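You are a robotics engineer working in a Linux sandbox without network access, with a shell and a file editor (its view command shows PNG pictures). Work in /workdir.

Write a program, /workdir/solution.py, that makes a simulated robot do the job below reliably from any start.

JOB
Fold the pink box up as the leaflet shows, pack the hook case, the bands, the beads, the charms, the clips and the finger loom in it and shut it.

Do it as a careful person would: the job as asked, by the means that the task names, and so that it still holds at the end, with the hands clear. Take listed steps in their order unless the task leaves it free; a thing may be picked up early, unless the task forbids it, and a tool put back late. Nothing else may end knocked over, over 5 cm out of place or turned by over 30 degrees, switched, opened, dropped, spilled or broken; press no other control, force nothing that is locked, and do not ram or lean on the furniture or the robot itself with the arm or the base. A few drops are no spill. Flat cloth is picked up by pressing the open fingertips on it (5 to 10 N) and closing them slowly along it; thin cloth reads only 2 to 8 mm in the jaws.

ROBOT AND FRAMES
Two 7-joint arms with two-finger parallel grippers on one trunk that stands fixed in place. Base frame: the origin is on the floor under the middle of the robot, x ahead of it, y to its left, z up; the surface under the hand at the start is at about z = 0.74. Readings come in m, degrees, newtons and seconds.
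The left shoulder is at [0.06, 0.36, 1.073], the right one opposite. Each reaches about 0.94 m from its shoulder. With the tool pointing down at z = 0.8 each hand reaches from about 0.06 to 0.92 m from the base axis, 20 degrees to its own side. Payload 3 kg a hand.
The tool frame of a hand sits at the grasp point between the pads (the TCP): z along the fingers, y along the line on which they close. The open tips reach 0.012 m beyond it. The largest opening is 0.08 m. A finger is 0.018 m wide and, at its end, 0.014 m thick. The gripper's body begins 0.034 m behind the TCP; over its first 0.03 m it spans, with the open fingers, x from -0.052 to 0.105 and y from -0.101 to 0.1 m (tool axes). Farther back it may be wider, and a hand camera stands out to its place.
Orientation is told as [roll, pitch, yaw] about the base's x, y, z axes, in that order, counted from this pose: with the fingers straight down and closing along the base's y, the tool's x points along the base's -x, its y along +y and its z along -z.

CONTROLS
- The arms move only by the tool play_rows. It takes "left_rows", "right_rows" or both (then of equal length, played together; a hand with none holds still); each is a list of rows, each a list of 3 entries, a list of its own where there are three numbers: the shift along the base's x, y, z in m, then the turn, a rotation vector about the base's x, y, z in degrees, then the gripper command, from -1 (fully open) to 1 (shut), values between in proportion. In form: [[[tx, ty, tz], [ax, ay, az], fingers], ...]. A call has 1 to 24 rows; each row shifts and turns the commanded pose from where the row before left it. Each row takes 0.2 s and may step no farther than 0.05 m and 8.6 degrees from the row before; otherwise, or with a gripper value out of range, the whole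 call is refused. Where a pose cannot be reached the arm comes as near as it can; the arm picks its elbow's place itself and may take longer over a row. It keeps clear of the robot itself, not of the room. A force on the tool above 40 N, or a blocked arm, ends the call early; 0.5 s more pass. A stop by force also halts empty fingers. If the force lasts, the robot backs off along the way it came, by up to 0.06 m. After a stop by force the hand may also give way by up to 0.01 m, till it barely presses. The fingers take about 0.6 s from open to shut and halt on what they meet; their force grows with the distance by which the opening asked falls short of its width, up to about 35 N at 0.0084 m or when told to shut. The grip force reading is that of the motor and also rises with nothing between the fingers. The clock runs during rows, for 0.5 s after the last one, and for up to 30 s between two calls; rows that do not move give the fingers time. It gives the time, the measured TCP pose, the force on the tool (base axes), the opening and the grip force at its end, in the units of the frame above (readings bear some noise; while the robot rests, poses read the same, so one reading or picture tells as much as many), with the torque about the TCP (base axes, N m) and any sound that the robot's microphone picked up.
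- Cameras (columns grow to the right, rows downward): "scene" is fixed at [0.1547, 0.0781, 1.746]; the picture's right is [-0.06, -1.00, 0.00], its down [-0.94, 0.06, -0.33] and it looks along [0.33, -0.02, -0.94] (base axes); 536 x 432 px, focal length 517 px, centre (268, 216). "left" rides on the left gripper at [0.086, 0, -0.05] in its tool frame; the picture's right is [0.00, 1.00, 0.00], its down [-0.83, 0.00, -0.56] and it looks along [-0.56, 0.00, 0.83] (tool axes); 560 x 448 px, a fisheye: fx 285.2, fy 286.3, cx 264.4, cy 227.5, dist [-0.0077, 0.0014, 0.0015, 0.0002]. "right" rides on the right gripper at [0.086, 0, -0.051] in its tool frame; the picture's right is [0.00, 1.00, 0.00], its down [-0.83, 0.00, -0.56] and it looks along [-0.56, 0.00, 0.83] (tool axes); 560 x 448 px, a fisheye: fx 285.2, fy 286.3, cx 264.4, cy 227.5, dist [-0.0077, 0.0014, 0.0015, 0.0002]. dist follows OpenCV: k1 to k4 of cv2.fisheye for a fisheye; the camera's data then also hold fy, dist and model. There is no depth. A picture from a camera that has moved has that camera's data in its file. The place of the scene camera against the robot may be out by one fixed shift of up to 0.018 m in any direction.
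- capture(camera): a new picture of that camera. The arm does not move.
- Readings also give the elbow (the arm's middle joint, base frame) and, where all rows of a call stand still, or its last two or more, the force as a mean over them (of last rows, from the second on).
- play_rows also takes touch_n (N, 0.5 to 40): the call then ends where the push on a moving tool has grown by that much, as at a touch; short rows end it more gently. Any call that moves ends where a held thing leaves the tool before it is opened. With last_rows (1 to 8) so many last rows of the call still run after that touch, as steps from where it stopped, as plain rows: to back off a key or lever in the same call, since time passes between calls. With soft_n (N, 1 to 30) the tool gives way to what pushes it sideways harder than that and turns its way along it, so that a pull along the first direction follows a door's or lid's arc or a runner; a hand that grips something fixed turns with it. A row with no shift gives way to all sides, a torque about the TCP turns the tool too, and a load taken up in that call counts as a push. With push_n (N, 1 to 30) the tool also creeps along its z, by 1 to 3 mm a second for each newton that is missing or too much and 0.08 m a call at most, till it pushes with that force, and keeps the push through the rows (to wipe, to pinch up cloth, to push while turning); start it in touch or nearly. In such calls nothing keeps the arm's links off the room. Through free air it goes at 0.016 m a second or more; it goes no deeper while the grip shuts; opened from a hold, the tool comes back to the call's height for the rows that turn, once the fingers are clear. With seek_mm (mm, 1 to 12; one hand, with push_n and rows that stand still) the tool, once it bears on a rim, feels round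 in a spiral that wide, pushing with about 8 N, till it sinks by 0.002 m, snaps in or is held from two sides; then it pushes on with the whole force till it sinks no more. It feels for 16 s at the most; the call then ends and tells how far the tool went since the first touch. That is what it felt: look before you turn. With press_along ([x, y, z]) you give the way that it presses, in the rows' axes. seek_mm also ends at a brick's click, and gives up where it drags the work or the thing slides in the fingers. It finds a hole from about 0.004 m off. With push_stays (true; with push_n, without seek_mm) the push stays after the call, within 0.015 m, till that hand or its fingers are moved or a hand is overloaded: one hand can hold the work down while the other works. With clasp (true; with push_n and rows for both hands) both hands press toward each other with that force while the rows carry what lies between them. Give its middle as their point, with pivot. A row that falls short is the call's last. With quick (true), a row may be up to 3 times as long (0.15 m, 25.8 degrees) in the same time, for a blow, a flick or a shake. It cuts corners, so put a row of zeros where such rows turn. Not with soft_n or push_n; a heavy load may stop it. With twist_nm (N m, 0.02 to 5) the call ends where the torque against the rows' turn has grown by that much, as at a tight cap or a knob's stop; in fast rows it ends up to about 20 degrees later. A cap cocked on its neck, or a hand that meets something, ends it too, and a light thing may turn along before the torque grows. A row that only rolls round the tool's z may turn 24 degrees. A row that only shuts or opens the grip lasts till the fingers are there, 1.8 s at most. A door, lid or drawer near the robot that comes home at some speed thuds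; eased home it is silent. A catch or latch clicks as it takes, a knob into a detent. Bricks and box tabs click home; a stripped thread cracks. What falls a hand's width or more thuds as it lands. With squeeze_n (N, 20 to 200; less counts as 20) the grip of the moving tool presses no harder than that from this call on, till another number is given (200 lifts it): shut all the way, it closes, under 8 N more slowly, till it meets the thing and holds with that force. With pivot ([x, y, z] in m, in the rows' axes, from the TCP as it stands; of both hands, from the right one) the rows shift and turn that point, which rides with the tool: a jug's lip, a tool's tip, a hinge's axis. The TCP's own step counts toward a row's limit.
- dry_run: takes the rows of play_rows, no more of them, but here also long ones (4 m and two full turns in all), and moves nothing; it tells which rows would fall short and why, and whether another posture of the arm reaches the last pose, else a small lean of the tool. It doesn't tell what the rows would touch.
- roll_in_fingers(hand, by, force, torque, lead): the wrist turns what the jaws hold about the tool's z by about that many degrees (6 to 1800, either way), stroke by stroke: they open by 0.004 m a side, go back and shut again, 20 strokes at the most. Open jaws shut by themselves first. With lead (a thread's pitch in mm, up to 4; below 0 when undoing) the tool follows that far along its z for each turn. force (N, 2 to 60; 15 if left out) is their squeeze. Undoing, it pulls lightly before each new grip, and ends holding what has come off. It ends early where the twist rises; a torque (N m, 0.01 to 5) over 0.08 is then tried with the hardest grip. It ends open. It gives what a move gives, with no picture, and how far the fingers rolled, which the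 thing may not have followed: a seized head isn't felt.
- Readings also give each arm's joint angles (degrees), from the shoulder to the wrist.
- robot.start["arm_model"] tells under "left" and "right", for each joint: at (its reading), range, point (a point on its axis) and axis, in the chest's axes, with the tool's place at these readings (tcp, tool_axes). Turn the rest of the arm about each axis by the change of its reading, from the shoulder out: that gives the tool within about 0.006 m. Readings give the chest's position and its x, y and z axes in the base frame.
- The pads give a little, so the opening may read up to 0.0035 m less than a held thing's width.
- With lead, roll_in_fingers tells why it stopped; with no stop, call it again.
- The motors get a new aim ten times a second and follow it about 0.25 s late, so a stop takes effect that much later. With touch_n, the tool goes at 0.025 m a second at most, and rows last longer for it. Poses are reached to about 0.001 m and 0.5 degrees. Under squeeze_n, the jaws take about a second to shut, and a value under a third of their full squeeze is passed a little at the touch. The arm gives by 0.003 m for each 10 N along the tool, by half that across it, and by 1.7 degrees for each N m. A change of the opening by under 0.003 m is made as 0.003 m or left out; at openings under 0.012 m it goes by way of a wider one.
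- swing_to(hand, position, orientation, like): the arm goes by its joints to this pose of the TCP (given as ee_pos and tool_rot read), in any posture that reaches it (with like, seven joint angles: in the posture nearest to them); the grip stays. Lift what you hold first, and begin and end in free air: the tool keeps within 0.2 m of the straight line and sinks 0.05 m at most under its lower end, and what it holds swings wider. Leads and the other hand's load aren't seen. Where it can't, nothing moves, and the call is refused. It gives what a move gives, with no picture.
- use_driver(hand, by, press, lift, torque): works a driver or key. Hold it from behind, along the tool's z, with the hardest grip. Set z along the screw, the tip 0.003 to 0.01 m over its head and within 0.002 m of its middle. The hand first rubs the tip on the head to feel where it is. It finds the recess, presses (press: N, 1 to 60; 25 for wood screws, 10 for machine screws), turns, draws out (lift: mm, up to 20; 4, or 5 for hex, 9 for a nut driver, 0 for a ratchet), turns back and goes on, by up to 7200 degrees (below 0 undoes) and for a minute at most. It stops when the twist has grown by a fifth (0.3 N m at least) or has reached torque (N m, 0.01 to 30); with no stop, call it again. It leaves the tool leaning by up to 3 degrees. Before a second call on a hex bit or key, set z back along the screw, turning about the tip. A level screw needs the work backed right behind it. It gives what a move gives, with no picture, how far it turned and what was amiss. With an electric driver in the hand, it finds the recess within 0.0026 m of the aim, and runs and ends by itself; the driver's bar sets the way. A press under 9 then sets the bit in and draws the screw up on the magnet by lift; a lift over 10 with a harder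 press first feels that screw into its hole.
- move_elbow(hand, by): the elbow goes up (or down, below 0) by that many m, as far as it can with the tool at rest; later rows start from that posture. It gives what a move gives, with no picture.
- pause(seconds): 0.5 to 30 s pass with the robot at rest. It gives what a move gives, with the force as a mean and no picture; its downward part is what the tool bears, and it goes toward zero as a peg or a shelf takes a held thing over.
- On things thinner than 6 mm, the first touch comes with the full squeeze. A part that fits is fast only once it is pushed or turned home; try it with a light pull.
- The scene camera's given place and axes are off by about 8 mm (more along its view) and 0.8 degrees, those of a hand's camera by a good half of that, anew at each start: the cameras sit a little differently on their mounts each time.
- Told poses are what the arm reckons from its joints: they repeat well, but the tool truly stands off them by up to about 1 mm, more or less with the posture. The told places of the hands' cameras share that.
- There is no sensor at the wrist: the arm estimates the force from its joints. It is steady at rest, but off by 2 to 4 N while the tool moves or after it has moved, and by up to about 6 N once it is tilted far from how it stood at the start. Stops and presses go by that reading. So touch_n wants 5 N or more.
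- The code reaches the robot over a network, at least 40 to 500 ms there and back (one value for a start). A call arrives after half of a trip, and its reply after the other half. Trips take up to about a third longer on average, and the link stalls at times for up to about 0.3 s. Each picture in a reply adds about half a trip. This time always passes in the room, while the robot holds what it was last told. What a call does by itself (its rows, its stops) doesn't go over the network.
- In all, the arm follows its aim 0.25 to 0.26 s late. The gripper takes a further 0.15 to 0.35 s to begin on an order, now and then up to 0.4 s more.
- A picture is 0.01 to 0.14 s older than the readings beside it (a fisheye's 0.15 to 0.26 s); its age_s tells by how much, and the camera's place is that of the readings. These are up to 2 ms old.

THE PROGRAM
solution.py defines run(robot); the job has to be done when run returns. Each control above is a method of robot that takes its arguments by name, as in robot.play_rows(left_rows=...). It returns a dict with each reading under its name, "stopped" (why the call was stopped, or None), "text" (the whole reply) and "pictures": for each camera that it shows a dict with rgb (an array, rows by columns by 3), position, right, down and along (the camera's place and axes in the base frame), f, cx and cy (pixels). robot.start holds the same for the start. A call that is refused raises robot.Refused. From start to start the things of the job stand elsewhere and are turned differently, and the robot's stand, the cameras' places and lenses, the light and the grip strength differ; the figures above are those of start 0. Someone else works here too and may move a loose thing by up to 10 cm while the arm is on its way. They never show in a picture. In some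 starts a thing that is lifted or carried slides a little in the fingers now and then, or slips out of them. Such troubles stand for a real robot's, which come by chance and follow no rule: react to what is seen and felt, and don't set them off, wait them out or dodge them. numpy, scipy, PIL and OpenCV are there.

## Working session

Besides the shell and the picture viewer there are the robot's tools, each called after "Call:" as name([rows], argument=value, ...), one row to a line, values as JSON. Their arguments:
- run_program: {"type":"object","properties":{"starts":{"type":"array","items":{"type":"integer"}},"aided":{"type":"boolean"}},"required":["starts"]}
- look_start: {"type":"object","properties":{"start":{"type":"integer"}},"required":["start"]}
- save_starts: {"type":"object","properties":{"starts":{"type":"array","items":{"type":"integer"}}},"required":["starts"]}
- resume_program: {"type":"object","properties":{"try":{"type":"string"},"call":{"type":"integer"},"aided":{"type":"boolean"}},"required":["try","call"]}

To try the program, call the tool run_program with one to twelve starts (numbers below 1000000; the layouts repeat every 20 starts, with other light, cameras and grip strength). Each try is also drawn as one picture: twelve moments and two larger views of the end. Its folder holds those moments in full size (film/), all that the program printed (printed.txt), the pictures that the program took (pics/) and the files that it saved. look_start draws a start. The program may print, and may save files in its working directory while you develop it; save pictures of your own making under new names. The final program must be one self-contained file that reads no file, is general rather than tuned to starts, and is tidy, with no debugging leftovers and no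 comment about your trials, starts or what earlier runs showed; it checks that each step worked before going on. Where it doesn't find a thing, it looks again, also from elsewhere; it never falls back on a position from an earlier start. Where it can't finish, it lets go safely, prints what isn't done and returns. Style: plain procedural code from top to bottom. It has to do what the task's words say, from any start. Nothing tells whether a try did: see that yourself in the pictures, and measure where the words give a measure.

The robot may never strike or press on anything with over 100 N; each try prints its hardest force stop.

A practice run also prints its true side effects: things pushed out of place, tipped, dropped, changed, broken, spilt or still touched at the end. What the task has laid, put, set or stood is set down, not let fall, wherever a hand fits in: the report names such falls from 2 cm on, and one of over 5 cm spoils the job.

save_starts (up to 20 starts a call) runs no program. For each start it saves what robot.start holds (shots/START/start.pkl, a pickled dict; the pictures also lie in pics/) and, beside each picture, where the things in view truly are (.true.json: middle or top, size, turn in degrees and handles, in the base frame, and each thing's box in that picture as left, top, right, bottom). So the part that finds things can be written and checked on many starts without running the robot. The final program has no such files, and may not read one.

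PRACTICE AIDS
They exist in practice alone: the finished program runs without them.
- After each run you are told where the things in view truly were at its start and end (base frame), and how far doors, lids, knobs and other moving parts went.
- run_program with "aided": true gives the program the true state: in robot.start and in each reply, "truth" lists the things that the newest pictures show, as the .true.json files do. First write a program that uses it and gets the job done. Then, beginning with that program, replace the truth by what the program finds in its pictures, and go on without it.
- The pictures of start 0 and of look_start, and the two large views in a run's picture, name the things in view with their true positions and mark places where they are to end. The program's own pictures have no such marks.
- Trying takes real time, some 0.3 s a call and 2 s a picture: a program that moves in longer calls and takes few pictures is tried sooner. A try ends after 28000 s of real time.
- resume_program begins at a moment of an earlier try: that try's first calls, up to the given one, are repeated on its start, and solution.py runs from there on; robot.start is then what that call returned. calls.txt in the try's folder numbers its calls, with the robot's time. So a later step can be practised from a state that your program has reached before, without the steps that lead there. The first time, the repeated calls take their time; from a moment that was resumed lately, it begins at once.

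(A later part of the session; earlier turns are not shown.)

```bash
cd /workdir; ls runs | tail -12; cat dev/final.sh; cat dev/sum.sh; wc -l src/*
```

```text
098_start454
098_start455
098_start456
098_start457
098_start458
098_start459
099_start447
099_start448
099_start454
099_start455
099_start475
099_start495
#!/bin/bash
cd /workdir; cat src/[a-x]_*.py | grep -v '#DEV' > solution.py; python3 -m py_compile solution.py; rm -rf __pycache__
python3 - <<'P'
import ast,re,builtins
s=open('/workdir/solution.py').read(); t=ast.parse(s)
names=[n.name for n in t.body if isinstance(n,(ast.FunctionDef,ast.ClassDef))]+[x.id for n in t.body if isinstance(n,ast.Assign) for x in n.targets]
print('lines',s.count('\n'),'unused',[n for n in names if len(re.findall(r'\b'+n+r'\b',s))<2])
for f in t.body:
    if isinstance(f,ast.FunctionDef):
        st={n.id for n in ast.walk(f) if isinstance(n,ast.Name) and isinstance(n.ctx,ast.Store)}|{a.arg for n in ast.walk(f) if isinstance(n,ast.arguments) for a in n.args+[x for x in (n.vararg,n.kwarg) if x]}|{n.name for n in ast.walk(f) if isinstance(n,(ast.FunctionDef,ast.ExceptHandler)) and n is not f}
        ld={n.id for n in ast.walk(f) if isinstance(n,ast.Name) and isinstance(n.ctx,ast.Load)}
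        if st-ld-{'_',None}: print(f.name,'unused',st-ld-{'_',None})
        u=ld-st-set(names)-set(dir(builtins))-{'np','cv2','re','suppress','Rotation','least_squares'}
        if u: print(f.name,'undefined',u)
print('longest',max(map(len,s.split('\n'))), sum(len(l)>130 for l in s.split('\n')))
P
#!/bin/bash
# sum.sh pattern dirs...
p=$1; shift
for d in "$@"; do echo == $d; grep -E "$p" $d/log.txt | sed -E 's/\[ +/[/g; s/ +/ /g; s/\(the readings are from after the stop\)//; s/the force on the tool passed its limit/LIMIT/; s/out of reach, approached as far as the arm can/OOR/; s/; the commanded pose.*//' | cut -c1-210 | grep -v "Trying again: a hand" | head -${N:-50}; done
  241 src/a_core.py
  493 src/b_see.py
  304 src/c_fold.py
  349 src/e_pack.py
  174 src/f_shut.py
   35 src/g_main.py
   63 src/y_dev.py
 1659 total
```

```bash
cd /workdir; cat src/a_core.py src/b_see.py
```

```text
"""Fold the pink mailer box, pack the six things in it and shut it.

The box's outline, fitted to the hand cameras' pictures, gives its pose and the angles of its panels.
The two hands are named for the ends of the box at which they work: 'front' and 'lid'.
A hand's pose is (fingertips' middle, turn from straight down, opening) in the box's frame, in mm and degrees.
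"""
import re
from contextlib import suppress

import numpy as np
import cv2
from scipy.optimize import least_squares
from scipy.spatial.transform import Rotation

TABLE = 740.0  # height of the table
TIP = 12.0  # from the grasp point to the fingertips
WRIST = 230.0  # from the fingertips to the wrist
DOWN = np.diag([-1.0, 1.0, -1.0])
ELBOW_OUT = [-65, 55, 88, 140, -65, 70, 60]
S = {}  # the robot, its last readings and what is known of the scene


class Trouble(Exception):
    """A step could not be done."""


# ---------------------------------------------------------------- moving

def Rx(a):
    return Rotation.from_euler('x', a, degrees=True).as_matrix()


def Ry(a):
    return Rotation.from_euler('y', a, degrees=True).as_matrix()


def Rz(a):
    return Rotation.from_euler('z', a, degrees=True).as_matrix()


def sin(a):
    return np.sin(np.radians(a))


def cos(a):
    return np.cos(np.radians(a))


def set_frame(x, y, yaw, mirror):
    """Work in the box's frame: mm, x away from the robot, y toward the lid, z up from the table."""
    S['origin'] = np.array([x, y, TABLE])
    S['yaw'], S['mirror'] = yaw, mirror
    S['flip'] = np.diag([1.0, mirror, 1.0])
    S['axes'] = Rz(yaw) @ S['flip']
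    S['arm'] = {'lid': 'left', 'front': 'right'} if mirror > 0 else {'lid': 'right', 'front': 'left'}


def to_world(p):
    return S['origin'] + np.asarray(p, float) @ S['axes'].T


def to_box(p):
    return (np.asarray(p, float) - S['origin']) @ S['axes']


def measured(arm):
    """The fingertips' middle and the tool's axes, in the base frame."""
    axes = Rotation.from_euler('xyz', S['last'][arm + '_tool_rot'], degrees=True).as_matrix() @ DOWN
    return np.array(S['last'][arm + '_ee_pos']) * 1000 + TIP * axes[:, 2], axes


def where(hand):
    """A hand's pose in the box's frame: fingertips, turn from straight down, opening asked."""
    arm = S['arm'][hand]
    tip, axes = measured(arm)
    return to_box(tip), S['axes'].T @ axes @ S['flip'] @ DOWN, S['aim'][arm][2]


def force(hand):
    return np.array(S['last'][S['arm'][hand] + '_wrist_force']) @ S['axes']


def opening(hand):
    return S['last'][S['arm'][hand] + '_finger_gap'] * 1000


def resync(arm):
    tip, axes = measured(arm)
    S['aim'][arm] = (tip - TIP * axes[:, 2], axes, S['aim'][arm][2])


def begin(robot):
    S.update(robot=robot, last=robot.start, mount={'left': np.zeros(6), 'right': np.zeros(6)})
    S.update(angles={}, things={}, packed=[], holding=None, heard='', leeway=0)
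    S['aim'] = {arm: (None, None, robot.start[arm + '_finger_gap'] * 1000) for arm in ('left', 'right')}
    for arm in S['aim']:
        resync(arm)


def move(step=40.0, turn=8.0, options=None, **paths):
    """Take each named hand through its poses (tip, turn, opening). Returns why it stopped, or None."""
    arms = {hand: S['arm'][hand] for hand in paths}
    rows, leg_of_row = {arm: [] for arm in arms.values()}, []
    for leg, poses in enumerate(zip(*paths.values())):
        legs, count = {}, 1
        for arm, (tip, tilt, gap) in zip(arms.values(), poses):
            axes = S['axes'] @ tilt @ DOWN @ S['flip']
            tcp = to_world(tip) - TIP * axes[:, 2]
            shift = tcp - S['aim'][arm][0]
            spin = Rotation.from_matrix(axes @ S['aim'][arm][1].T).as_rotvec(degrees=True)
            count = max(count, int(np.ceil(max(np.linalg.norm(shift) / step, np.linalg.norm(spin) / turn))))
            legs[arm] = shift, spin, float(np.clip(1 - gap / 40, -1, 1))
            S['aim'][arm] = tcp, axes, gap
        for arm, (shift, spin, fingers) in legs.items():
            rows[arm] += [[(shift / count / 1000).tolist(), (spin / count).tolist(), fingers]] * count
        leg_of_row += [leg] * count
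    for first in range(0, len(leg_of_row), 24):
        S['last'] = S['robot'].play_rows(**{arm + '_rows': r[first:first + 24] for arm, r in rows.items()},
                                         **(options or {}))
        S['heard'] += S['last'].get('heard') or ''
        trace(paths)  #DEV
        stop = S['last']['stopped'] or ('out of reach' if 'out of reach' in S['last']['text'] else None)
        if stop:
            for arm in S['aim'] if 'force' in stop else rows:
                resync(arm)
            if 'left the tool' in stop and S['holding']:
                S['holding'] = None
            elif 'left the tool' in stop:
                row = re.search(r'stopped in row (\d+)', S['last']['text'])
                done = leg_of_row[min(first + (int(row[1]) - 1 if row else 0), len(leg_of_row) - 1)]
                return move(step, turn, options, **{hand: path[done:] for hand, path in paths.items()})
            if 'passed its limit' in stop:
                raise Trouble('a hand ran into something')
            return stop
    return None


def wait(seconds):
    S['last'] = S['robot'].pause(seconds=seconds)
    trace([])  #DEV


def shifted(pose, by):
    return np.add(pose[0], by), pose[1], pose[2]


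def raised(pose, z):
    return np.array([pose[0][0], pose[0][1], z]), pose[1], pose[2]


def aimed(hand):
    """The pose last asked of a hand, in the box's frame."""
    tcp, axes, gap = S['aim'][S['arm'][hand]]
    return to_box(tcp + TIP * axes[:, 2]), S['axes'].T @ axes @ S['flip'] @ DOWN, gap


def rest_pose(hand, z=170):
    side = 1 if S['arm'][hand] == 'left' else -1
    return to_box([450, side * 370, TABLE + z]), Rz(-S['mirror'] * S['yaw']), 60


def other(hand):
    return 'front' if hand == 'lid' else 'lid'


def grip(hand, gap, options=None):
    """Open or shut the jaws where they are, and wait for them."""
    return move(options=options, **{hand: [(*aimed(hand)[:2], gap)]})


def from_shoulder(hand, point):
    return (point - to_box([60, 360 if S['arm'][hand] == 'left' else -360, 0])) * [1, 1, 0]


def within_reach(hand, pose):
    """The pose, leaned about the fingertips if its wrist would be too near to the shoulder or too far from it."""
    tip, tilt, gap = pose
    away = from_shoulder(hand, tip + WRIST * tilt[:, 2])
    distance = np.linalg.norm(away)
    nearest = np.interp(np.linalg.norm(from_shoulder(hand, tip)), [235, 270], [318, 288]) + S['leeway']
    more = np.clip(distance, np.interp(tip[2], [5, 70], [nearest, 375]), 770) - distance
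    return tip, Rotation.from_rotvec(np.cross([0, 0, 1], away / distance) * more / WRIST).as_matrix() @ tilt, gap


def unload(*hands):
    """Take the load off those of the hands that press down, slowly and where they stand. A stop by force does that too."""
    eased = {hand: [shifted(where(hand), [0, 0, 2])] for hand in hands if where(hand)[0][2] > aimed(hand)[0][2] + 2.5}
    if eased:
        with suppress(Trouble):
            move(step=3, **eased)


def travel(z=85, **goals):
    """Up, across and gently down again, so as to pass over the box and the things."""
    unload(*goals)
    paths = {}
    for hand, goal in goals.items():
        now, top = aimed(hand), max(z, goal[0][2])
        path = [raised(now, max(z, now[0][2]))] + [raised(goal, min(top, goal[0][2] + h)) for h in (top, 40, 20)]
        paths[hand] = [within_reach(hand, pose) for pose in path]
    stop = move(turn=8.4, **paths)
    for hand in goals:
        if np.linalg.norm(where(hand)[0] - aimed(hand)[0]) > 3.5:
            resync(S['arm'][hand])
    if not stop and any(goal[0][2] < z for goal in goals.values()):
        stop = move(step=7, **{hand: [goal] for hand, goal in goals.items()})
    return stop


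def swing_elbow_out(arm, position):
    try:
        S['last'] = S['robot'].swing_to(hand=arm, position=position, orientation=[0, 0, 0], like=ELBOW_OUT)
    except S['robot'].Refused:
        print(f'The {arm} arm keeps its posture.')
    trace([])  #DEV
    resync(arm)


def keep_elbows_out():
    """Keep to the posture in which the forearms come in from the sides and so never cross."""
    for hand, arm in S['arm'].items():
        if S['last'][arm + '_joint angles'][1] < 45:
            travel(**{hand: rest_pose(hand, 300), other(hand): rest_pose(other(hand))})
            log('SWING', arm)  #DEV
            swing_elbow_out(arm, S['last'][arm + '_ee_pos'])


def retire(*hands):
    goals = {hand: rest_pose(hand) for hand in hands if np.linalg.norm(aimed(hand)[0] - rest_pose(hand)[0]) > 20}
    if goals:
        travel(**goals)


def hold_down(hand, x, y, tilt, newtons=26, gap=70):
    """Pin the card to the table with both fingertips, until the hand is moved again."""
    pose = np.array([x, y, 3 + np.abs(tilt[2, :2]) @ [9, gap / 2 + 14]]), tilt, gap
    travel(**{hand: shifted(pose, [0, 0, 7])})
    free, depth = force(hand)[2], min(newtons / 3, 6)
    move(step=2, **{hand: [shifted(pose, [0, 0, -depth])]})
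    depth += np.clip((newtons - force(hand)[2] + free) / 2.6, -1, 8)
    move(step=3, **{hand: [shifted(pose, [0, 0, -depth])]})


# ---------------------------------------------------------------- seeing the box

def both_sides(name, parent, hinge, way, outline):
    """A panel on the far side of the blank and its mirror image on the near side."""
    return {side + name: (parent if parent in ('base', 'lid') else side + parent, (sign * hinge[0], hinge[1]),
                          (sign * way[0], way[1]), [(sign * x, y) for x, y in outline][::sign])
            for side, sign in (('far ', 1), ('near ', -1))}


def symmetric(half):
    return half + [(-x, y) for x, y in half[::-1]]


# name: parent, a point of its crease, the way out from the crease, outline (anticlockwise, flat, mm)
PANELS = {
    'base': (None, None, None, symmetric([(81.4, -71.6), (81.4, 71.6)])),
    **both_sides('side', 'base', (81.4, 0), (1, 0), [(81.4, -68.4), (128.5, -68.4), (128.5, 68.4), (81.4, 68.4)]),
    **both_sides('front ear', 'side', (0, -68.4), (0, -1),
                 [(84.8, -68.4), (84.8, -129.1), (116.4, -129.1), (126.6, -108.8), (126.6, -68.4)]),
    **both_sides('back ear', 'side', (0, 68.4), (0, 1),
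                 [(126.6, 68.4), (126.6, 101.7), (116.4, 122), (84.8, 122), (84.8, 68.4)]),
    'front wall': ('base', (0, -71.6), (0, -1), symmetric([(81.4, -118.8), (81.4, -71.6)])),
    'wall top': ('front wall', (0, -118.8), (0, -1), symmetric([(78.6, -125.7), (78.6, -118.8)])),
    'inner wall': ('wall top', (0, -125.7), (0, -1),
                   symmetric([(27, -171.3), (29, -174.3), (60, -174.3), (62, -171.3), (75.8, -171.3), (78.7, -125.7)])),
    'back wall': ('base', (0, 71.6), (0, 1), symmetric([(81.4, 71.6), (81.4, 118.4)])),
    'lid': ('back wall', (0, 118.4), (0, 1), symmetric([(78.4, 118.4), (78.4, 251.6)])),
    **both_sides('wing', 'lid', (77.2, 0), (1, 0),
                 [(77.2, 123.4), (92, 130), (104.3, 144.7), (115.8, 166.7), (115.8, 229.2), (77.2, 244.6)]),
    'flap': ('lid', (0, 251.6), (0, 1), symmetric([(72.3, 251.6), (60.5, 289.7)])),
}


def rim_points(outline):
    """Points every few mm round a panel, and the ways out from it there."""
    points, ways = [], []
    for a, b in zip(np.array(outline, float), np.roll(outline, -1, 0)):
        length = np.linalg.norm(b - a)
        for part in np.linspace(0, 1, int(length / 4) + 2)[1:-1]:
            points.append([*(a + part * (b - a)), 1.5])
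            ways.append([(b[1] - a[1]) / length, (a[0] - b[0]) / length, 0])
    return np.array(points), np.array(ways)


RIMS = {name: rim_points(panel[3]) for name, panel in PANELS.items()}


def photograph(arm):
    return prepare(S['robot'].capture(camera=arm)['pictures'][arm], arm)


def prepare(picture, arm):
    rgb = cv2.GaussianBlur(np.float32(picture['rgb']), (0, 0), 0.7)
    rows, columns = np.mgrid[:rgb.shape[0], :rgb.shape[1]]
    u, v = (columns - picture['cx']) / picture['f'], (rows - picture['cy']) / picture['fy']
    clear = (np.hypot(u, v) < 1.02) & (v < 0.52) & ((v < 0.24) | (np.abs(u) < 0.25))
    return dict(arm=arm, rgb=rgb, pink=rgb @ np.float32([1, -2, 1]), bright=rgb.sum(2) + 30, clear=np.float32(clear),
                place=np.array(picture['position']) * 1000,
                axes=np.array([picture[k] for k in ('right', 'down', 'along')]), dist=picture['dist'],
                focal=np.array([picture['f'], picture['fy']]), centre=np.array([picture['cx'], picture['cy']]))


def camera_pose(view):
    """The camera's place and axes, with what is known of how it sits on its mount."""
    mount = S['mount'][view['arm']]
    return view['place'] + mount[:3] @ view['axes'], Rotation.from_rotvec(mount[3:], degrees=True).as_matrix() @ view['axes']


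def project(view, points):
    place, axes = camera_pose(view)
    rays = (points - place) @ axes.T
    across = np.linalg.norm(rays[..., :2], axis=-1) + 1e-9
    angle = np.arctan2(across, rays[..., 2])
    bent = angle * (1 + sum(k * angle ** (2 * i + 2) for i, k in enumerate(view['dist'])))
    return view['centre'] + view['focal'] * rays[..., :2] * (bent / across)[..., None]


def sample(image, pixels):
    """An image's values at a rows-by-columns array of pixel positions."""
    return cv2.remap(np.float32(image), np.float32(pixels), None, cv2.INTER_LINEAR)


def in_view(view, pixels):
    return sample(view['clear'], pixels) > 0.99


def placings(pose, angles):
    """For each panel, the turn and shift that take its flat outline to where it is in the room."""
    placed = {'base': (Rz(pose[2]) @ S['flip'], np.array([pose[0], pose[1], TABLE]))}
    for name, (parent, hinge, way, _) in list(PANELS.items())[1:]:
        fold = Rotation.from_rotvec(np.array([way[1], -way[0], 0]) * float(angles.get(name, 0)), degrees=True).as_matrix()
        turn, shift = placed[parent]
        placed[name] = turn @ fold, shift + turn @ (np.eye(3) - fold) @ [*hinge, 1.5]
    return placed


def rim_in_room(view, placed, names=PANELS):
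    """The rims of these panels on the faces turned to the camera, with the ways out from them and along them."""
    rims = []
    for name in names:
        turn, shift = placed[name]
        points, out = RIMS[name][0] @ turn.T + shift, RIMS[name][1] @ turn.T
        points += 1.5 * np.sign((view['place'] - points) @ turn[:, 2])[:, None] * turn[:, 2]
        rims.append([points, out, np.cross(turn[:, 2], out)])
    return np.concatenate(rims, axis=1)


def silhouette(view, placed, names=PANELS):
    mask = np.zeros(view['pink'].shape, np.uint8)
    for name in names:
        cv2.fillConvexPoly(mask, cv2.convexHull(np.int32(project(view, rim_in_room(view, placed, [name])[0]) * 8)), 1, shift=3)
    return cv2.morphologyEx(mask, cv2.MORPH_CLOSE, np.ones((7, 7)))


def rim_in_picture(view, rim):
    """The rim's pixels, its outward normals there, and how many pixels a mm of the panel covers along them."""
    pixels = project(view, rim[0])
    out, along = project(view, rim[0] + rim[1]) - pixels, project(view, rim[0] + rim[2]) - pixels
< truncated lines 362-430 >
...ew in views:
        rest = silhouette(view, placings(pose, angles), [each for each in PANELS if each not in names])
        worth = (is_pink(view['rgb']) * 2 - 1) * view['clear'] * (1 - rest)
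        for number, angle in enumerate(choices):
            placed = placings(pose, {**angles, name: angle})
            rim = rim_in_room(view, placed, names)[:, free]
            pixels, normals, _ = rim_in_picture(view, rim)
            line = pixels[:, None] + np.array([-1.5, 1.5])[:, None] * normals[:, None]
            change = np.diff(np.log(sample(view['rgb'], line) + 10), axis=1)[:, 0]
            edge = np.clip((np.abs(change[:, 1]) + 2 * np.maximum(change[:, 1] - change[:, 0], 0)) / 0.2, 0, 1)
            length = np.linalg.norm(project(view, rim[0] + rim[2]) - pixels, axis=1) * in_view(view, line).all(1)
            scores[number] += (edge - 0.2) @ length + worth[silhouette(view, placed, names) > 0].sum() / 25
    S['scores'] = scores  #DEV
    return float(choices[np.argmax(scores)])


GRID = 2.0
PLAN = np.stack([*np.meshgrid(np.arange(100, 950, GRID), np.arange(-750, 750, GRID), indexing='ij')], -1)


def from_above(views, z, plan=PLAN):
    """The pictures laid out on a level plane, each spot taken from the camera that sees it most steeply."""
    points = np.dstack([plan, np.full(plan.shape[:2], TABLE + z)])
    rgb, steepest = np.zeros(points.shape, np.float32), np.zeros(plan.shape[:2])
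    for view in views:
        pixels = project(view, points)
        steep = in_view(view, pixels) * (view['place'][2] - TABLE) / np.linalg.norm(points - view['place'], axis=2)
        better = steep > steepest
        rgb[better], steepest[better] = sample(view['rgb'], pixels)[better], steep[better]
    return rgb


def is_pink(rgb):
    red, green, blue = np.moveaxis(rgb, -1, 0)
    return (red + blue - 2 * green > 0.065 * (red + green + blue + 30)) & (red > 0.95 * blue) & (red > 1.1 * green)


def guess_box(views, angles, yaws):
    """The box's rough pose, from the largest pink patch on the table."""
    pink = cv2.morphologyEx(np.uint8(is_pink(from_above(views, 3))), cv2.MORPH_OPEN, np.ones((5, 5)))
    count, labels, stats, _ = cv2.connectedComponentsWithStats(cv2.morphologyEx(pink, cv2.MORPH_CLOSE, np.ones((7, 7))))
    if count < 2:
        return None
    patch = np.pad(np.float32(labels == 1 + np.argmax(stats[1:, 4]))[::2, ::2], 80)
    best = (0, None)
    for yaw in yaws:
        stencil = np.zeros((161, 161), np.float32)
        for name, (turn, shift) in placings([0, 0, yaw], angles).items():
            corners = (RIMS[name][0] @ turn.T + shift)[:, 1::-1] / (2 * GRID) + 80
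            cv2.fillConvexPoly(stencil, cv2.convexHull(np.int32(np.round(corners))), 1)
        _, overlap, _, (column, row) = cv2.minMaxLoc(cv2.matchTemplate(patch, stencil, cv2.TM_CCORR))
        if overlap / stencil.sum() > best[0]:
            best = overlap / stencil.sum(), np.array([*(PLAN[0, 0] + np.array([row, column]) * 2 * GRID), yaw])
    return best[1]


# ---------------------------------------------------------------- seeing the table and the things

def step_map(views, contrast):
    """How much the colour changes along x at each spot of the table, by that measure. Also tells where it was seen."""
    total, count = np.zeros(PLAN.shape[:2]), np.zeros(PLAN.shape[:2])
    for view in views:
        rgb = from_above([view], 0)
        near, far = rgb[:-4] + 10, rgb[4:] + 10
        seen = (near[..., 0] > 10) & (far[..., 0] > 10) & ~is_pink(near) & ~is_pink(far)
        seen &= np.linalg.norm(PLAN[2:-2] - view['place'][:2], axis=2) < 1.7 * (view['place'][2] - TABLE)
        total[2:-2] += seen * contrast(np.log(far / near))
        count[2:-2] += seen
    return np.float32(total / np.maximum(count, 1)), np.float32(count > 0)


def sheared(image, yaw):
    """A map of the table with lines of that yaw made level; rows tell where they cross y = 0."""
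    x = PLAN[..., 0] - np.tan(np.radians(yaw)) * PLAN[..., 1]
    return sample(image, (np.dstack([PLAN[..., 1], x]) - PLAN[0, 0, ::-1]) / GRID)


def find_leaflet(views, beyond):
    """The two ends of the leaflet's foot: a straight border, farther than that x, with white behind it."""
    steps, _ = step_map(views, lambda change: np.clip(change[..., :2].mean(-1) / 0.25, -0.5, 1))
    best = (0.3, None)
    for yaw in range(-30, 31):
        along = cv2.blur(sheared(steps, yaw), (int(420 * cos(yaw) / GRID), 1), borderType=cv2.BORDER_CONSTANT)
        x = PLAN[..., 0] - np.tan(np.radians(yaw)) * PLAN[..., 1]
        at = np.unravel_index(np.argmax(along * (x > beyond)), x.shape)
        if along[at] > best[0]:
            best = along[at], [x[at], PLAN[at][1]] + np.outer([-210, 210], [-sin(yaw), cos(yaw)])
    S['q'] = best[0]  #DEV
    return best[1]


def find_table_edge(views, before):
    """The table's front edge: the last long straight border short of that x. Returns its x at y = 0 and its slope."""
    steps, seen = step_map(views, lambda change: np.clip(np.abs(change).max(-1) / 0.15, 0, 1))
    steps, seen = steps * (np.abs(PLAN[..., 1]) < 500), seen * (np.abs(PLAN[..., 1]) < 500)
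    yaws, rows = np.arange(-12, 12.1, 0.5), np.sum(PLAN[:, 0, 0] < before)
    shares = np.array([sheared(steps, yaw).sum(1) / np.maximum(sheared(seen, yaw).sum(1), 200) for yaw in yaws])[:, :rows]
    last = np.nonzero(shares.max(0) > 0.8 * shares.max())[0][-1]
    shares[:, :max(last - 5, 0)] = 0
    turn, row = np.unravel_index(np.argmax(shares), shares.shape)
    S['q'] = shares.max()  #DEV
    return PLAN[row, 0, 0], -np.tan(np.radians(yaws[turn]))


def disc(radius, *heights):
    return np.array([[radius * cos(a), radius * sin(a), z] for a in range(0, 360, 10) for z in heights])


def block(length, width, *heights):
    return np.array([[x * length / 2, y * width / 2, z] for x in (-1, 1) for y in (-1, 1) for z in heights])


# hue: the range of its colour in degrees; shape: the coloured part; grip: the width between the jaws
THINGS = {
    'hook case': dict(hue=(196, 235), shape=block(100, 20, 0, 17), grip=20, length=100),
    'finger loom': dict(hue=(80, 145), shape=np.vstack([block(52, 26, 0, 7), block(28, 4, 23)]), grip=26, length=52),
    'clips': dict(hue=(150, 196), shape=disc(16, 17), grip=36, length=36),
    'bands': dict(hue=(80, 145), shape=disc(21.5, 14, 21), grip=43, length=43),
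    'beads': dict(hue=(10, 38), shape=disc(21.5, 14, 21), grip=43, length=43),
    'charms': dict(hue=(250, 305), shape=disc(21.5, 14, 21), grip=43, length=43),
}
COMPASS = disc(1, 0)[:, :2]


def onto_plane(view, pixels, z):
    place, axes = camera_pose(view)
    flat = (pixels - view['centre']) / view['focal']
    bent = angle = np.linalg.norm(flat, axis=-1, keepdims=True) + 1e-9
    for _ in range(3):
        angle = bent / (1 + sum(k * angle ** (2 * i + 2) for i, k in enumerate(view['dist'])))
    rays = np.concatenate([flat / bent * np.sin(angle), np.cos(angle)], -1) @ axes
    return place[:2] + rays[..., :2] * (TABLE + z - place[2]) / np.minimum(rays[..., 2:], -1e-3)


def fit_thing(view, shape, outline, floor):
    """The pose at which a shape has that outline in the picture, and by how many mm it is off."""
    place, top = camera_pose(view)[0], floor + shape[:, 2].max()
    points = onto_plane(view, outline, top)
    extent = (points @ COMPASS.T).max(0)

    def misses(x):
        body = shape @ Rz(x[2]).T + [x[0], x[1], TABLE + floor] - place
        shadow = place[:2] + body[:, :2] * (TABLE + top - place[2]) / body[:, 2:]
        return np.append((shadow @ COMPASS.T).max(0) + x[3] - extent, 2 * x[3])

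    middle, (a, b), yaw = cv2.minAreaRect(np.float32(points))
    fit = least_squares(misses, [*middle, yaw + 90 * (b > a), 0], max_nfev=10)
    return fit.x[:3], np.sqrt(np.mean(fit.fun ** 2))


def colour_outlines(view, name, least):
    """The outlines of the patches that have a thing's hue, at that saturation or more."""
    hue, strength, value = cv2.split(cv2.cvtColor(view['rgb'], cv2.COLOR_RGB2HSV))
    low, high = THINGS[name]['hue']
    mask = np.uint8((hue > low) & (hue < high) & (strength > least) & (value > 25))
    patches = cv2.findContours(cv2.morphologyEx(mask, cv2.MORPH_CLOSE, np.ones((3, 3))), cv2.RETR_EXTERNAL, cv2.CHAIN_APPROX_SIMPLE)[0]
    return [patch for patch in patches if cv2.contourArea(cv2.convexHull(patch)) > 80]


def floors_at(name, spot):
    """The heights on which a thing may lie there: the table, the tray's floor or another thing in the tray."""
    if 'inner wall' not in S['angles'] or np.abs(to_box([*spot, TABLE])).max() > 82:
        return [0]
    return [3] if name in S['packed'] else [3, 22]


def find_thing(views, name):
    """A thing's x, y, yaw and the height it lies on, from the picture that shows it best, or None."""
    thing, best = THINGS[name], (np.inf, None)
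    for view in views:
        for least in (0.2, 0.3, 0.45):
            for outline in colour_outlines(view, name, least):
                outline = np.float32(cv2.convexHull(outline))
                if not in_view(view, outline + [[-3, -3], [3, 3], [3, -3], [-3, 3]]).all():
                    continue
                middle, size, _ = cv2.minAreaRect(np.float32(onto_plane(view, outline[:, 0], 20)))
                for floor in floors_at(name, middle) if abs(max(size) / thing['length'] - 1) < 0.3 else []:
                    pose, error = fit_thing(view, thing['shape'], outline[:, 0], floor)
                    distance = np.linalg.norm([*pose[:2], TABLE] - view['place'])
                    if error < 1.2 + distance / 400 and on_table(pose) and distance < 550:
                        best = min(best, ((error + 0.5) * distance, (*pose, floor)))
    return None if best[1] is None else np.array(best[1])


def on_table(spot, margin=0.0):
    return S['edge'][0] + S['edge'][1] * spot[1] + margin < spot[0] < 900 and abs(spot[1]) < 680


def clutter_map(views):
    """For each spot of the table, the share of its surroundings that is not plain."""
    busy, seen = np.zeros(PLAN.shape[:2], np.float32), np.zeros(PLAN.shape[:2], np.uint8)
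    for view in views:
        light = np.log(from_above([view], 0).sum(2) + 30)
        near = np.linalg.norm(PLAN - view['place'][:2], axis=2) < 1.3 * (view['place'][2] - TABLE)
        inside = cv2.erode(np.uint8((light > 3.5) & near), np.ones((5, 5)))
        busy = np.maximum(busy, inside * (cv2.morphologyEx(light, cv2.MORPH_GRADIENT, np.ones((3, 3))) > 0.22))
        seen |= inside
    return cv2.blur(np.float32(np.maximum(busy, 1 - seen)), (55, 55))


# ---------------------------------------------------------------- looking

SWINGS = {'side': np.arange(0, 121, 2), 'ear': np.arange(-20, 125, 2), 'wall': np.arange(0, 95, 2),
          'top': np.arange(0, 95, 3), 'wing': np.arange(0, 131, 2), 'flap': np.arange(0, 121, 2),
          'lid': np.arange(0, 101, 2)}
VANTAGES = [(0, 170, 230, 0), (0, 200, 250, 90), (-20, 420, 250, 90), (50, 420, 230, 0), (-30, 170, 270, 45), (10, 300, 270, 60)]


def over(x, y, z, turn):
    return np.array([x, y, z], float), Rz(turn), 80


def pictures(**goals):
    travel(**goals)
    return [photograph(S['arm'][hand]) for hand in goals]


def fit_folds(views, pose, moved):
    pose, angles, _ = fit_box(views, pose, S['angles'], reaches=(12, 6, 3))
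    for name in moved:
        angles[name] = search_angle(views, pose, angles, name, SWINGS[name.split()[-1]])
    return fit_box(views, pose, angles, [name for name in moved if 'ear' not in name.split()], (5, 2))


def locate(views, moved=()):
    """Bring the box's pose, and the angles of the panels that were moved, up to date. Tells whether that worked."""
    fit = fit_folds(views, S['pose'], moved)
    elsewhere = guess_box(views, fit[1], S['pose'][2] + np.arange(-45, 46, 3)) if fit[2] < 0.75 else None
    if elsewhere is not None:
        fit = max(fit, fit_folds(views, elsewhere, moved), key=lambda each: each[2])
    seen(*fit, moved)  #DEV
    if fit[2] < 0.5:
        return False
    S['pose'], S['angles'] = fit[:2]
    set_frame(*S['pose'], S['mirror'])
    return True


def note_things(views):
    for name in THINGS:
        found = find_thing(views, name)
        if found is not None:
            S['things'][name] = found


def look(*moved):
    """Look at the box from both ends, if need be from elsewhere too."""
    attempt(keep_elbows_out)
    for x, z in ((0, 190), (-50, 250), (-100, 210)):
        views = attempt(pictures, front=over(x, -150, z, 90), lid=over(x, 200, z, -90))
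        if views and locate(views, moved):
            note_things(views)
            return views
    raise Trouble('the box cannot be made out')


def search_for(name):
    """Look for a thing near where it was, then all over the table."""
    spots = [(x, y) for x in (470, 380, 560) for y in (400, -370, 130, -130)]
    if name in S['things']:
        last = S['things'][name][:2]
        spots = [last + [-40, 60], last + [-90, -60]] + sorted(spots, key=lambda spot: np.linalg.norm(last - spot))
    for x, y in spots:
        x, y, _ = to_box([np.clip(x, 330, S['leaflet'][:, 0].min() - 40), y, 0])
        hand = 'lid' if y > 0 else 'front'
        retire(other(hand))
        found = find_thing(pictures(**{hand: over(x, y, 210, 0)}), name)
        if found is not None:
            S['things'][name] = found
            return
    raise Trouble(f'the {name} cannot be found')


def working_distance(wanted, to_leaflet, overhanging):
    """How far out to lay the card: its near edge well on the table, or else well over the table's edge."""
    x = min(max(S['edge'][0] + 150, wanted), S['leaflet'][:, 0].min() - to_leaflet)
    return x if x > S['edge'][0] + overhanging + 30 else min(x, S['edge'][0] + overhanging)


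def survey():
    """Find the blank, the leaflet, the table's edge and the things, and how the cameras sit on their mounts."""
    set_frame(420, 0, 0, 1)
    swing_elbow_out('left', [0.5, 0.2, 0.98])
    swing_elbow_out('right', [0.5, -0.2, 0.98])
    views = []
    for x, y, z, turn in VANTAGES:
        views += pictures(lid=over(x, y, z, -turn), front=over(x, -y, z, turn))
        pose = guess_box(views, {}, range(-180, 180, 3)) if len(views) >= 8 else None
        if pose is not None:
            pose, _, share = fit_box(views, pose, {}, reaches=(14, 8, 4, 2), calibrate=True)
            S['leaflet'] = find_leaflet(views, pose[0] + 80)
            if share > 0.7 and S['leaflet'] is not None:
                break
    else:
        raise Trouble('the blank and the leaflet behind it cannot be made out')
    S['pose'] = np.array([*pose[:2], (pose[2] + 90) % 180 - 90])
    S['edge'] = find_table_edge(views, pose[0])
    S['clutter'] = clutter_map(views)
    mirror = 1 if cos(pose[2]) > 0 else -1
    S['place'] = np.array([working_distance(430, 190, 115), -35 * mirror, 0])
    set_frame(*S['place'], mirror)
    note_things(views)
    for name in THINGS:
        if name not in S['things']:
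            search_for(name)
```

```bash
cd /workdir; cat src/e_pack.py src/g_main.py
```

```text
# ---------------------------------------------------------------- moving the things and the blank

# name: its spot in the tray, the hand's turn there, how far from its middle it is held
PACKING = {'charms': ((46.5, -5), 0, 0), 'bands': ((-46.5, -5), 0, 0), 'beads': ((0, -5), 0, 0),
           'finger loom': ((39, 20), 0, -13), 'clips': ((-37, 17), 41, 0), 'hook case': ((8, 48), 0, -12)}
JARS = 'charms', 'bands', 'beads'
JAR_ROW = -31.0
HOLD = 4.5


def thing_pose(name):
    """A thing's middle and turn in the box's frame."""
    x, y, yaw, floor = S['things'][name]
    return to_box([x, y, TABLE + floor]), S['mirror'] * (yaw - S['yaw'])


def thing_rim(name):
    """Points round a thing's foot, in its own frame."""
    length, width = THINGS[name]['length'], THINGS[name]['grip']
    if length == width:
        return disc(width / 2, 0)[::2]
    return np.array([[x * length, y * width, 0] for y in (-0.5, 0.5) for x in np.linspace(-0.5, 0.5, 11)])


def footprint(name):
    middle, turn = thing_pose(name)
    return middle + thing_rim(name) @ Rz(turn).T


def finger_ends(gap):
    """Points all over the ends of the two fingers, at that opening."""
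    return np.array([[x, side * (gap / 2 + y), 0] for x in (-9, 0, 9) for y in (0, 4, 8, 12, 15) for side in (-1, 1)])


def room(points, obstacles):
    """The least distance from any of the points to the convex hull of any obstacle; below 0 inside one."""
    hulls = [cv2.convexHull(np.float32(obstacle)[:, :2].copy()) for obstacle in obstacles]
    return min([-cv2.pointPolygonTest(hull, (float(p[0]), float(p[1])), True) for hull in hulls for p in points] + [999])


def leaflet_ground(back):
    """The ground that the leaflet covers, from that far behind its foot."""
    along = (S['leaflet'][1] - S['leaflet'][0]) / 420
    return to_box([[*(end + depth * along[::-1] * [1, -1]), TABLE] for end in S['leaflet'] for depth in (back, 200)])


def neighbours(name):
    """The ground taken by the other things and by the panels that stand."""
    placed = placings(S['pose'], S['angles'])
    standing = [to_box((RIMS[each][0][:, None] + [[0, 0, -1.5], [0, 0, 1.5]]).reshape(-1, 3) @ turn.T + shift)
                for each, (turn, shift) in placed.items() if turn[2, 2] < cos(30)]
    return [footprint(each) for each in S['things'] if each != name] + standing


def nearest_hand(name):
    return 'lid' if (S['things'][name][1] > 0) == (S['mirror'] > 0) else 'front'


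def needs_lean(name):
    """Whether a thing lies where no hand can take it from straight above."""
    return within_reach(nearest_hand(name), (thing_pose(name)[0], np.eye(3), 0))[1][2, 2] < cos(3)


def plan_grip(hand, name, offset):
    """The upright pose in which to take a thing, turned so that fingers and hand have the most room, and the fingers' room."""
    thing, (middle, turn) = THINGS[name], thing_pose(name)
    out = 1 if hand == 'front' else -1
    if thing['length'] > thing['grip']:
        turns = [out * ((out * turn + 60) % 180 - 60)]
    elif needs_lean(name):
        turns = np.degrees(np.arctan2(*from_shoulder(hand, middle)[1::-1])) + np.array([-10, 0, 10])
    else:
        turns = out * np.arange(-45, 106, 15)
    body = np.array([[x, y, 0] for x in (-35, 52) for y in (-101, -50, 0, 50, 101)] + [[-105, -20, 0], [-105, 20, 0]])
    others, plans = neighbours(name), []
    for turn in turns:
        for spare in (20, 12, 7):
            gap, tip = thing['grip'] + spare, middle + Rz(turn) @ [offset, 0, 0]
            tilt = within_reach(hand, (tip, Rz(turn), gap))[1]
            height = max(HOLD, np.abs(tilt[2, :2]) @ [9, gap / 2 + 14])
            free = room(tip + finger_ends(gap) @ Rz(turn).T, others)
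            to_leaflet = room(tip + body @ Rz(turn).T, [leaflet_ground(22)])
            worth = min(free, 6) + min(to_leaflet, 15) + spare / 10 - 1.5 * height - abs(turn) / 100
            plans.append((worth, (tip + [0, 0, height], Rz(turn), gap), free))
    return max(plans, key=lambda plan: plan[0])[1:]


def draw_clear(hand, name):
    """Draw a thing out of a tight place, with the shut fingers on its top; a narrow one lengthwise, lest it tip."""
    thing, others, (middle, turn) = THINGS[name], neighbours(name), thing_pose(name)
    ways = [Rz(turn) @ way for way in disc(20, 0) if abs(way[1]) < 13 or thing['length'] == thing['grip']]
    ways = [way for way in ways if on_table(to_world(middle + way), 50) or way[0] > 5]
    way = max(ways, key=lambda way: sum(min(room(footprint(name) + part * way, others), 25) for part in (0.3, 0.6, 1))
              - np.interp(np.linalg.norm(from_shoulder(hand, middle + way)), [0, 315, 550, 950], [315, 0, 0, 100]))
    top = within_reach(hand, (middle + [0, 0, thing['shape'][:, 2].max() + 8], np.eye(3), 0))
    travel(**{hand: top})
    move(step=2, options=dict(touch_n=6), **{hand: [shifted(top, [0, 0, -14])]})
    pressing = shifted(aimed(hand), [0, 0, -3])
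    move(step=3, **{hand: [pressing, shifted(pressing, way)]})


def look_along(hand, pose, height):
    """A picture from that height over a pose, with the fingers pointing at it even where the hand has to lean."""
    high = raised(pose, height)
    return pictures(**{hand: shifted(high, 0.65 * height * within_reach(hand, high)[1][:, 2] * [1, 1, 0])})


def off_centre(hand, name, upright, seat):
    """How far the fingertips are from their seat on the held thing, along their width; 0 where it shows too poorly."""
    def filled(pixels):
        return cv2.fillConvexPoly(np.zeros(view['pink'].shape, np.uint8), cv2.convexHull(np.int32(pixels)), 1)

    view, body = photograph(S['arm'][hand]), where(hand)[0] + (THINGS[name]['shape'] - seat) @ upright.T
    covers = {shift: filled(project(view, to_world(body + shift * upright[:, 0]))) for shift in range(-30, 31, 2)}
    patches = [filled(outline) for least in (0.2, 0.3, 0.45, 0.6) for outline in colour_outlines(view, name, least)]
    fits = [(np.count_nonzero(patch & cover) / np.count_nonzero(patch | cover), shift)
            for patch in patches if np.any(patch & covers[0]) for shift, cover in covers.items()]
    log('INHAND', name, *max(fits + [(0.45, 0)])[::-1])  #DEV
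    return max(fits + [(0.45, 0)])[1]


def close_on(hand, pose):
    """Go down round a thing and shut the jaws, unless the fingers land on something or the arm needs more room."""
    move(**{hand: [within_reach(hand, shifted(pose, [0, 0, z])) for z in (45, 25)]})
    stop = move(step=5, turn=3, options=dict(touch_n=10), **{hand: [within_reach(hand, pose)]})
    if where(hand)[0][2] < pose[0][2] + (1.5 if stop else 2.5):
        grip(hand, 0, dict(squeeze_n=25))
    elif stop == 'out of reach':
        S['leeway'] = min(S['leeway'] + 20, 60)


def pick(name, offset):
    """Look at a thing from close by and grip it.

    Returns the hand, its axes if it were upright, the fingertips' seat on the thing and how far from it they seem."""
    misses = 0
    for again in tries(f'the {name} cannot be picked up', 14):
        hand, expected = nearest_hand(name), S['things'][name]
        retire(other(hand))
        views = look_along(hand, plan_grip(hand, name, offset)[0], 115 + 15 * (again % 3))
        if find_thing(views, name) is None:
            search_for(name)
            continue
        note_things(views)
        seen_thing(name, expected)  #DEV
        if np.linalg.norm(S['things'][name][:2] - expected[:2]) > 30:
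            continue
        pose, free = plan_grip(hand, name, offset)
        if free < -1 or misses % 4 == 3:
            attempt(draw_clear, hand, name)
            misses += 1
            continue
        attempt(close_on, hand, pose)
        if abs(opening(hand) - THINGS[name]['grip'] + 1) < 3:
            seat = (pose[0] - thing_pose(name)[0]) @ pose[1]
            off = off_centre(hand, name, pose[1], seat)
            if abs(off) < 7 + 2 * misses:
                S.update(holding=hand, leeway=0)
                return hand, pose[1], seat, off
        attempt(move, **{hand: [(aimed(hand)[0] + [0, 0, 4 * needs_lean(name)], aimed(hand)[1], pose[2])]})
        misses += 1


def still_held(name):
    if S['holding'] and opening(S['holding']) < THINGS[name]['grip'] - 8:
        S['holding'] = None
    return S['holding'] is not None


def lift_to(hand, pose):
    travel(z=68, **{hand: raised(pose, 68)})


def lower(hand, pose):
    """Bring the held thing straight down to that pose, or until it meets something."""
    if not move(step=20, **{hand: [shifted(pose, [0, 0, 26])]}):
        move(step=5, options=dict(touch_n=10), **{hand: [pose]})


def release(hand):
    grip(hand, opening(hand) + 7)
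    move(step=15, **{hand: [shifted(aimed(hand), [0, 0, 26])]})
    S['holding'] = None


def carry(name, spot, turn, offset, floor):
    """Take a thing to a spot and set it down; put it back if it has slid or does not get down there.

    Returns the hand if the thing lies on the spot."""
    hand, upright, seat, off = pick(name, offset)
    home = aimed(hand)
    goal = np.array([*spot, floor + 0.3]) + Rz(turn) @ seat, Rz(turn) @ upright.T @ home[1], 0
    attempt(lift_to, hand, goal)
    if still_held(name) and abs(off_centre(hand, name, Rz(turn), seat) - off) < 9:
        attempt(lower, hand, goal)
    if still_held(name) and np.linalg.norm(where(hand)[0] - goal[0]) < 6:
        release(hand)
        S['things'][name] = np.array([*to_world([*spot, 0])[:2], S['yaw'] + S['mirror'] * turn, floor])
        return hand
    for action in (lift_to, lower):
        if still_held(name):
            action(hand, home)
    if still_held(name):
        release(hand)
    else:
        print(f'The {name} slipped out of the fingers.')
        S['things'][name][:2] = measured(S['arm'][hand])[0][:2]
    return None


def blank_ground(pose, margin):
    """The ground that the blank covers at that pose, with a margin."""
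    front = [(83, -74)] if 'inner wall' in S['angles'] else [(77, -174), (129, -129), (129, 122)]
    corners = np.array([[x, y, 0] for x, y in symmetric(front + [(116, 166), (116, 229), (61, 290)])])
    corners = (corners[:, None] + disc(margin, 0)[::4]).reshape(-1, 3)
    return to_box(corners @ (Rz(pose[2]) @ S['flip']).T + [*pose[:2], TABLE])


def park(name, keep_free):
    """Move a thing to the nearest bare spot off the ground that is to be kept free."""
    start, radius, spots = thing_pose(name)[0], THINGS[name]['length'] / 2, []
    others = neighbours(name)
    for x in range(260, 760, 20):
        for y in range(-520, 621, 20):
            spot = to_box([x, y, TABLE])
            if (on_table((x, y), radius + 25) and 380 < np.hypot(x - 60, abs(y) - 360) < 680 and y * S['things'][name][1] > 0
                    and room([spot], keep_free) > radius + 12 and room([spot], others) > radius + 30
                    and room([spot], [leaflet_ground(0)]) > 115):
                busy = S['clutter'][int((x - PLAN[0, 0, 0]) / GRID), int((y - PLAN[0, 0, 1]) / GRID)]
                spots.append((np.linalg.norm(spot - start) + 2000 * busy, tuple(spot[:2])))
    if not spots:
        raise Trouble(f'there is no room to put the {name} aside')
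    carry(name, min(spots)[1], 0, 0, 0)


def clear_way(goal=None):
    """Put aside whatever lies where the blank is, where it is to go, or where the fingers need room. Tells if any did."""
    for again in tries('the table round the blank cannot be cleared', 10):
        last = S['pose'] if goal is None else goal
        keep_free = [np.vstack([blank_ground(S['pose'], 20), blank_ground(last, 45)]) if goal is not None else blank_ground(last, 28)]
        in_the_way = [name for name in S['things'] if name not in S['packed'] and room(footprint(name), keep_free) < 0]
        if not in_the_way:
            if again and goal is None:
                look()
            return again > 0
        park(max(in_the_way, key=lambda name: room(footprint(name), neighbours(name))), keep_free)


def slide_blank(goal):
    """Press on both ends of the blank and take it to that pose."""
    for hand, y, turn in (('front', -110, 45), ('lid', 170, -45)):
        hold_down(hand, 30, y, within_reach(hand, over(30, y, 50, turn))[1], 9, 0)
    paths = {hand: [] for hand in S['arm']}
    for part in np.linspace(0, 1, 5)[1:]:
        x, y, yaw = S['pose'] + part * (goal - S['pose'])
        for hand, path in paths.items():
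            (tip, tilt, gap), turn = aimed(hand), Rz(S['mirror'] * (yaw - S['yaw']))
            path.append((to_box([x, y, TABLE]) + turn @ tip, turn @ tilt, gap))
    move(step=4.5, turn=1.2, **paths)
    S['pose'] = goal.copy()
    move(step=4, **{hand: [raised(aimed(hand), 12)] for hand in paths})
    set_frame(*goal, S['mirror'])


def place_blank():
    """Bring the blank square to the robot, where both hands reach all round it, and sight the cameras in on it."""
    for _ in tries('the blank cannot be slid into place', 6):
        set_frame(*S['place'], S['mirror'])
        clear_way(S['place'])
        set_frame(*S['pose'], S['mirror'])
        views = look()
        if np.all(np.abs(S['pose'] - S['place']) < [10, 15, 3.5]):
            break
        attempt(slide_blank, S['place'])
    views += pictures(front=over(-10, -70, 150, 45), lid=over(-10, 190, 150, -45))
    views += pictures(front=over(-30, -70, 170, 0), lid=over(-30, 190, 170, 0))
    S['pose'] = fit_box(views, S['pose'], S['angles'], reaches=(6, 3, 2), calibrate=True)[0]
    set_frame(*S['pose'], S['mirror'])


# ---------------------------------------------------------------- packing

def packing_spot(name):
    """The spot near the planned one where a thing and the fingers have room between the things that are packed."""
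    (x, y), turn, offset = PACKING[name]
    held = np.vstack([thing_rim(name), finger_ends(THINGS[name]['grip']) + [offset, 0, 0]]) @ Rz(turn).T
    others = [footprint(each) for each in S['packed']]
    spots = [(x + dx, y + dy) for dx in range(-4, 5) for dy in range(-3, 4)]
    return max(spots, key=lambda spot: min(room(held + [*spot, 0], others), 3.5) - 0.4 * np.hypot(spot[0] - x, spot[1] - y))


def nudge(hand, name):
    """Push a jar that stands short of its row toward the front wall, if the shut fingers have room behind it."""
    x, y, _ = thing_pose(name)[0]
    high = np.array([x, y + 42, 34.0]), np.eye(3), 0
    if y < JAR_ROW + 3 or room(high[0] + block(18, 28, 0), neighbours(name)) < 1:
        return
    log('NUDGE', name, x, y)  #DEV
    grip(hand, 0)
    move(step=14, **{hand: [high]})
    if not move(step=7, options=dict(touch_n=10), **{hand: [raised(high, 9)]}):
        move(step=6, **{hand: [(np.array([x, JAR_ROW + back, 9]), np.eye(3), 0) for back in (33.5, 38)]})
        S['things'][name][:2] = to_world([x, JAR_ROW, 0])[:2]
    move(step=14, **{hand: [raised(aimed(hand), 34)]})


def line_up_jars(hand):
    for name in JARS:
        if name in S['packed']:
            attempt(nudge, hand, name)


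def well_packed(name):
    """Whether a thing lies where the wings and the flap will pass it, and leaves the others their room."""
    points, (spot, _, _) = footprint(name), PACKING[name]
    resting = spot[0], JAR_ROW if name in JARS else spot[1]
    inside = np.abs(points[:, 0]).max() < 75 and points[:, 1].min() > -59 and points[:, 1].max() < 68
    return inside and (len(S['packed']) == len(PACKING) or np.linalg.norm(thing_pose(name)[0][:2] - resting) < 12)


def check_packing():
    """Look into the tray. What does not lie well there counts as not packed."""
    views = look() + pictures(front=over(26, 0, 150, 0), lid=rest_pose('lid'))[:1]
    note_things(views)
    for name in S['packed']:
        if find_thing(views, name) is None:
            attempt(search_for, name)
        log('PACKED', name, find_thing(views, name) is not None, thing_pose(name)[0], round(thing_pose(name)[1]), well_packed(name))  #DEV
    S['packed'] = [name for name in S['packed'] if well_packed(name)]


def pack():
    for _ in tries('the things are not all in the box', 20):
        name = next(name for name in PACKING if name not in S['packed'])
        if needs_lean(name) and S['things'][name][3] == 0:
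            park(name, [blank_ground(S['pose'], 28)])
            continue
        log('SPOT', name, packing_spot(name))  #DEV
        hand = carry(name, packing_spot(name), *PACKING[name][1:], 3)
        if hand:
            S['packed'].append(name)
            line_up_jars(hand)
        if not hand or len(S['packed']) in (len(JARS), len(PACKING)):
            check_packing()
            if len(S['packed']) == len(PACKING):
                return
            line_up_jars('front')


# ---------------------------------------------------------------- the job

STEPS = [(survey, 'finding the box and the things'), (place_blank, 'laying the blank straight'),
         (fold_sides, 'raising the sides'), (fold_all_ears, 'folding the ears'), (fold_front, 'rolling the front wall'),
         (fold_lid_edges, 'folding the wings and the flap'), (pack, 'packing'), (shut, 'shutting the lid')]


def let_go():
    """Set down whatever is still held, and take both hands out of the way."""
    hand = S['holding']
    if hand:
        move(step=5, options=dict(touch_n=8), **{hand: [raised(aimed(hand), HOLD)]})
        release(hand)
    retire('front', 'lid')


def run(robot):
    begin(robot)
    for number, (step, _) in enumerate(STEPS):
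        if skip(number):  #DEV
            continue  #DEV
        try:
            step()
        except (Trouble, robot.Refused) as trouble:
            print(f'Stopped: {trouble}. Not done: ' + ', '.join(what for _, what in STEPS[number:]) + '.')
            break
    else:
        print('The box is folded, packed and shut.')
    try:
        let_go()
    except (Trouble, robot.Refused) as trouble:
        print(f'The hands are not drawn back: {trouble}.')
    finish()  #DEV
```

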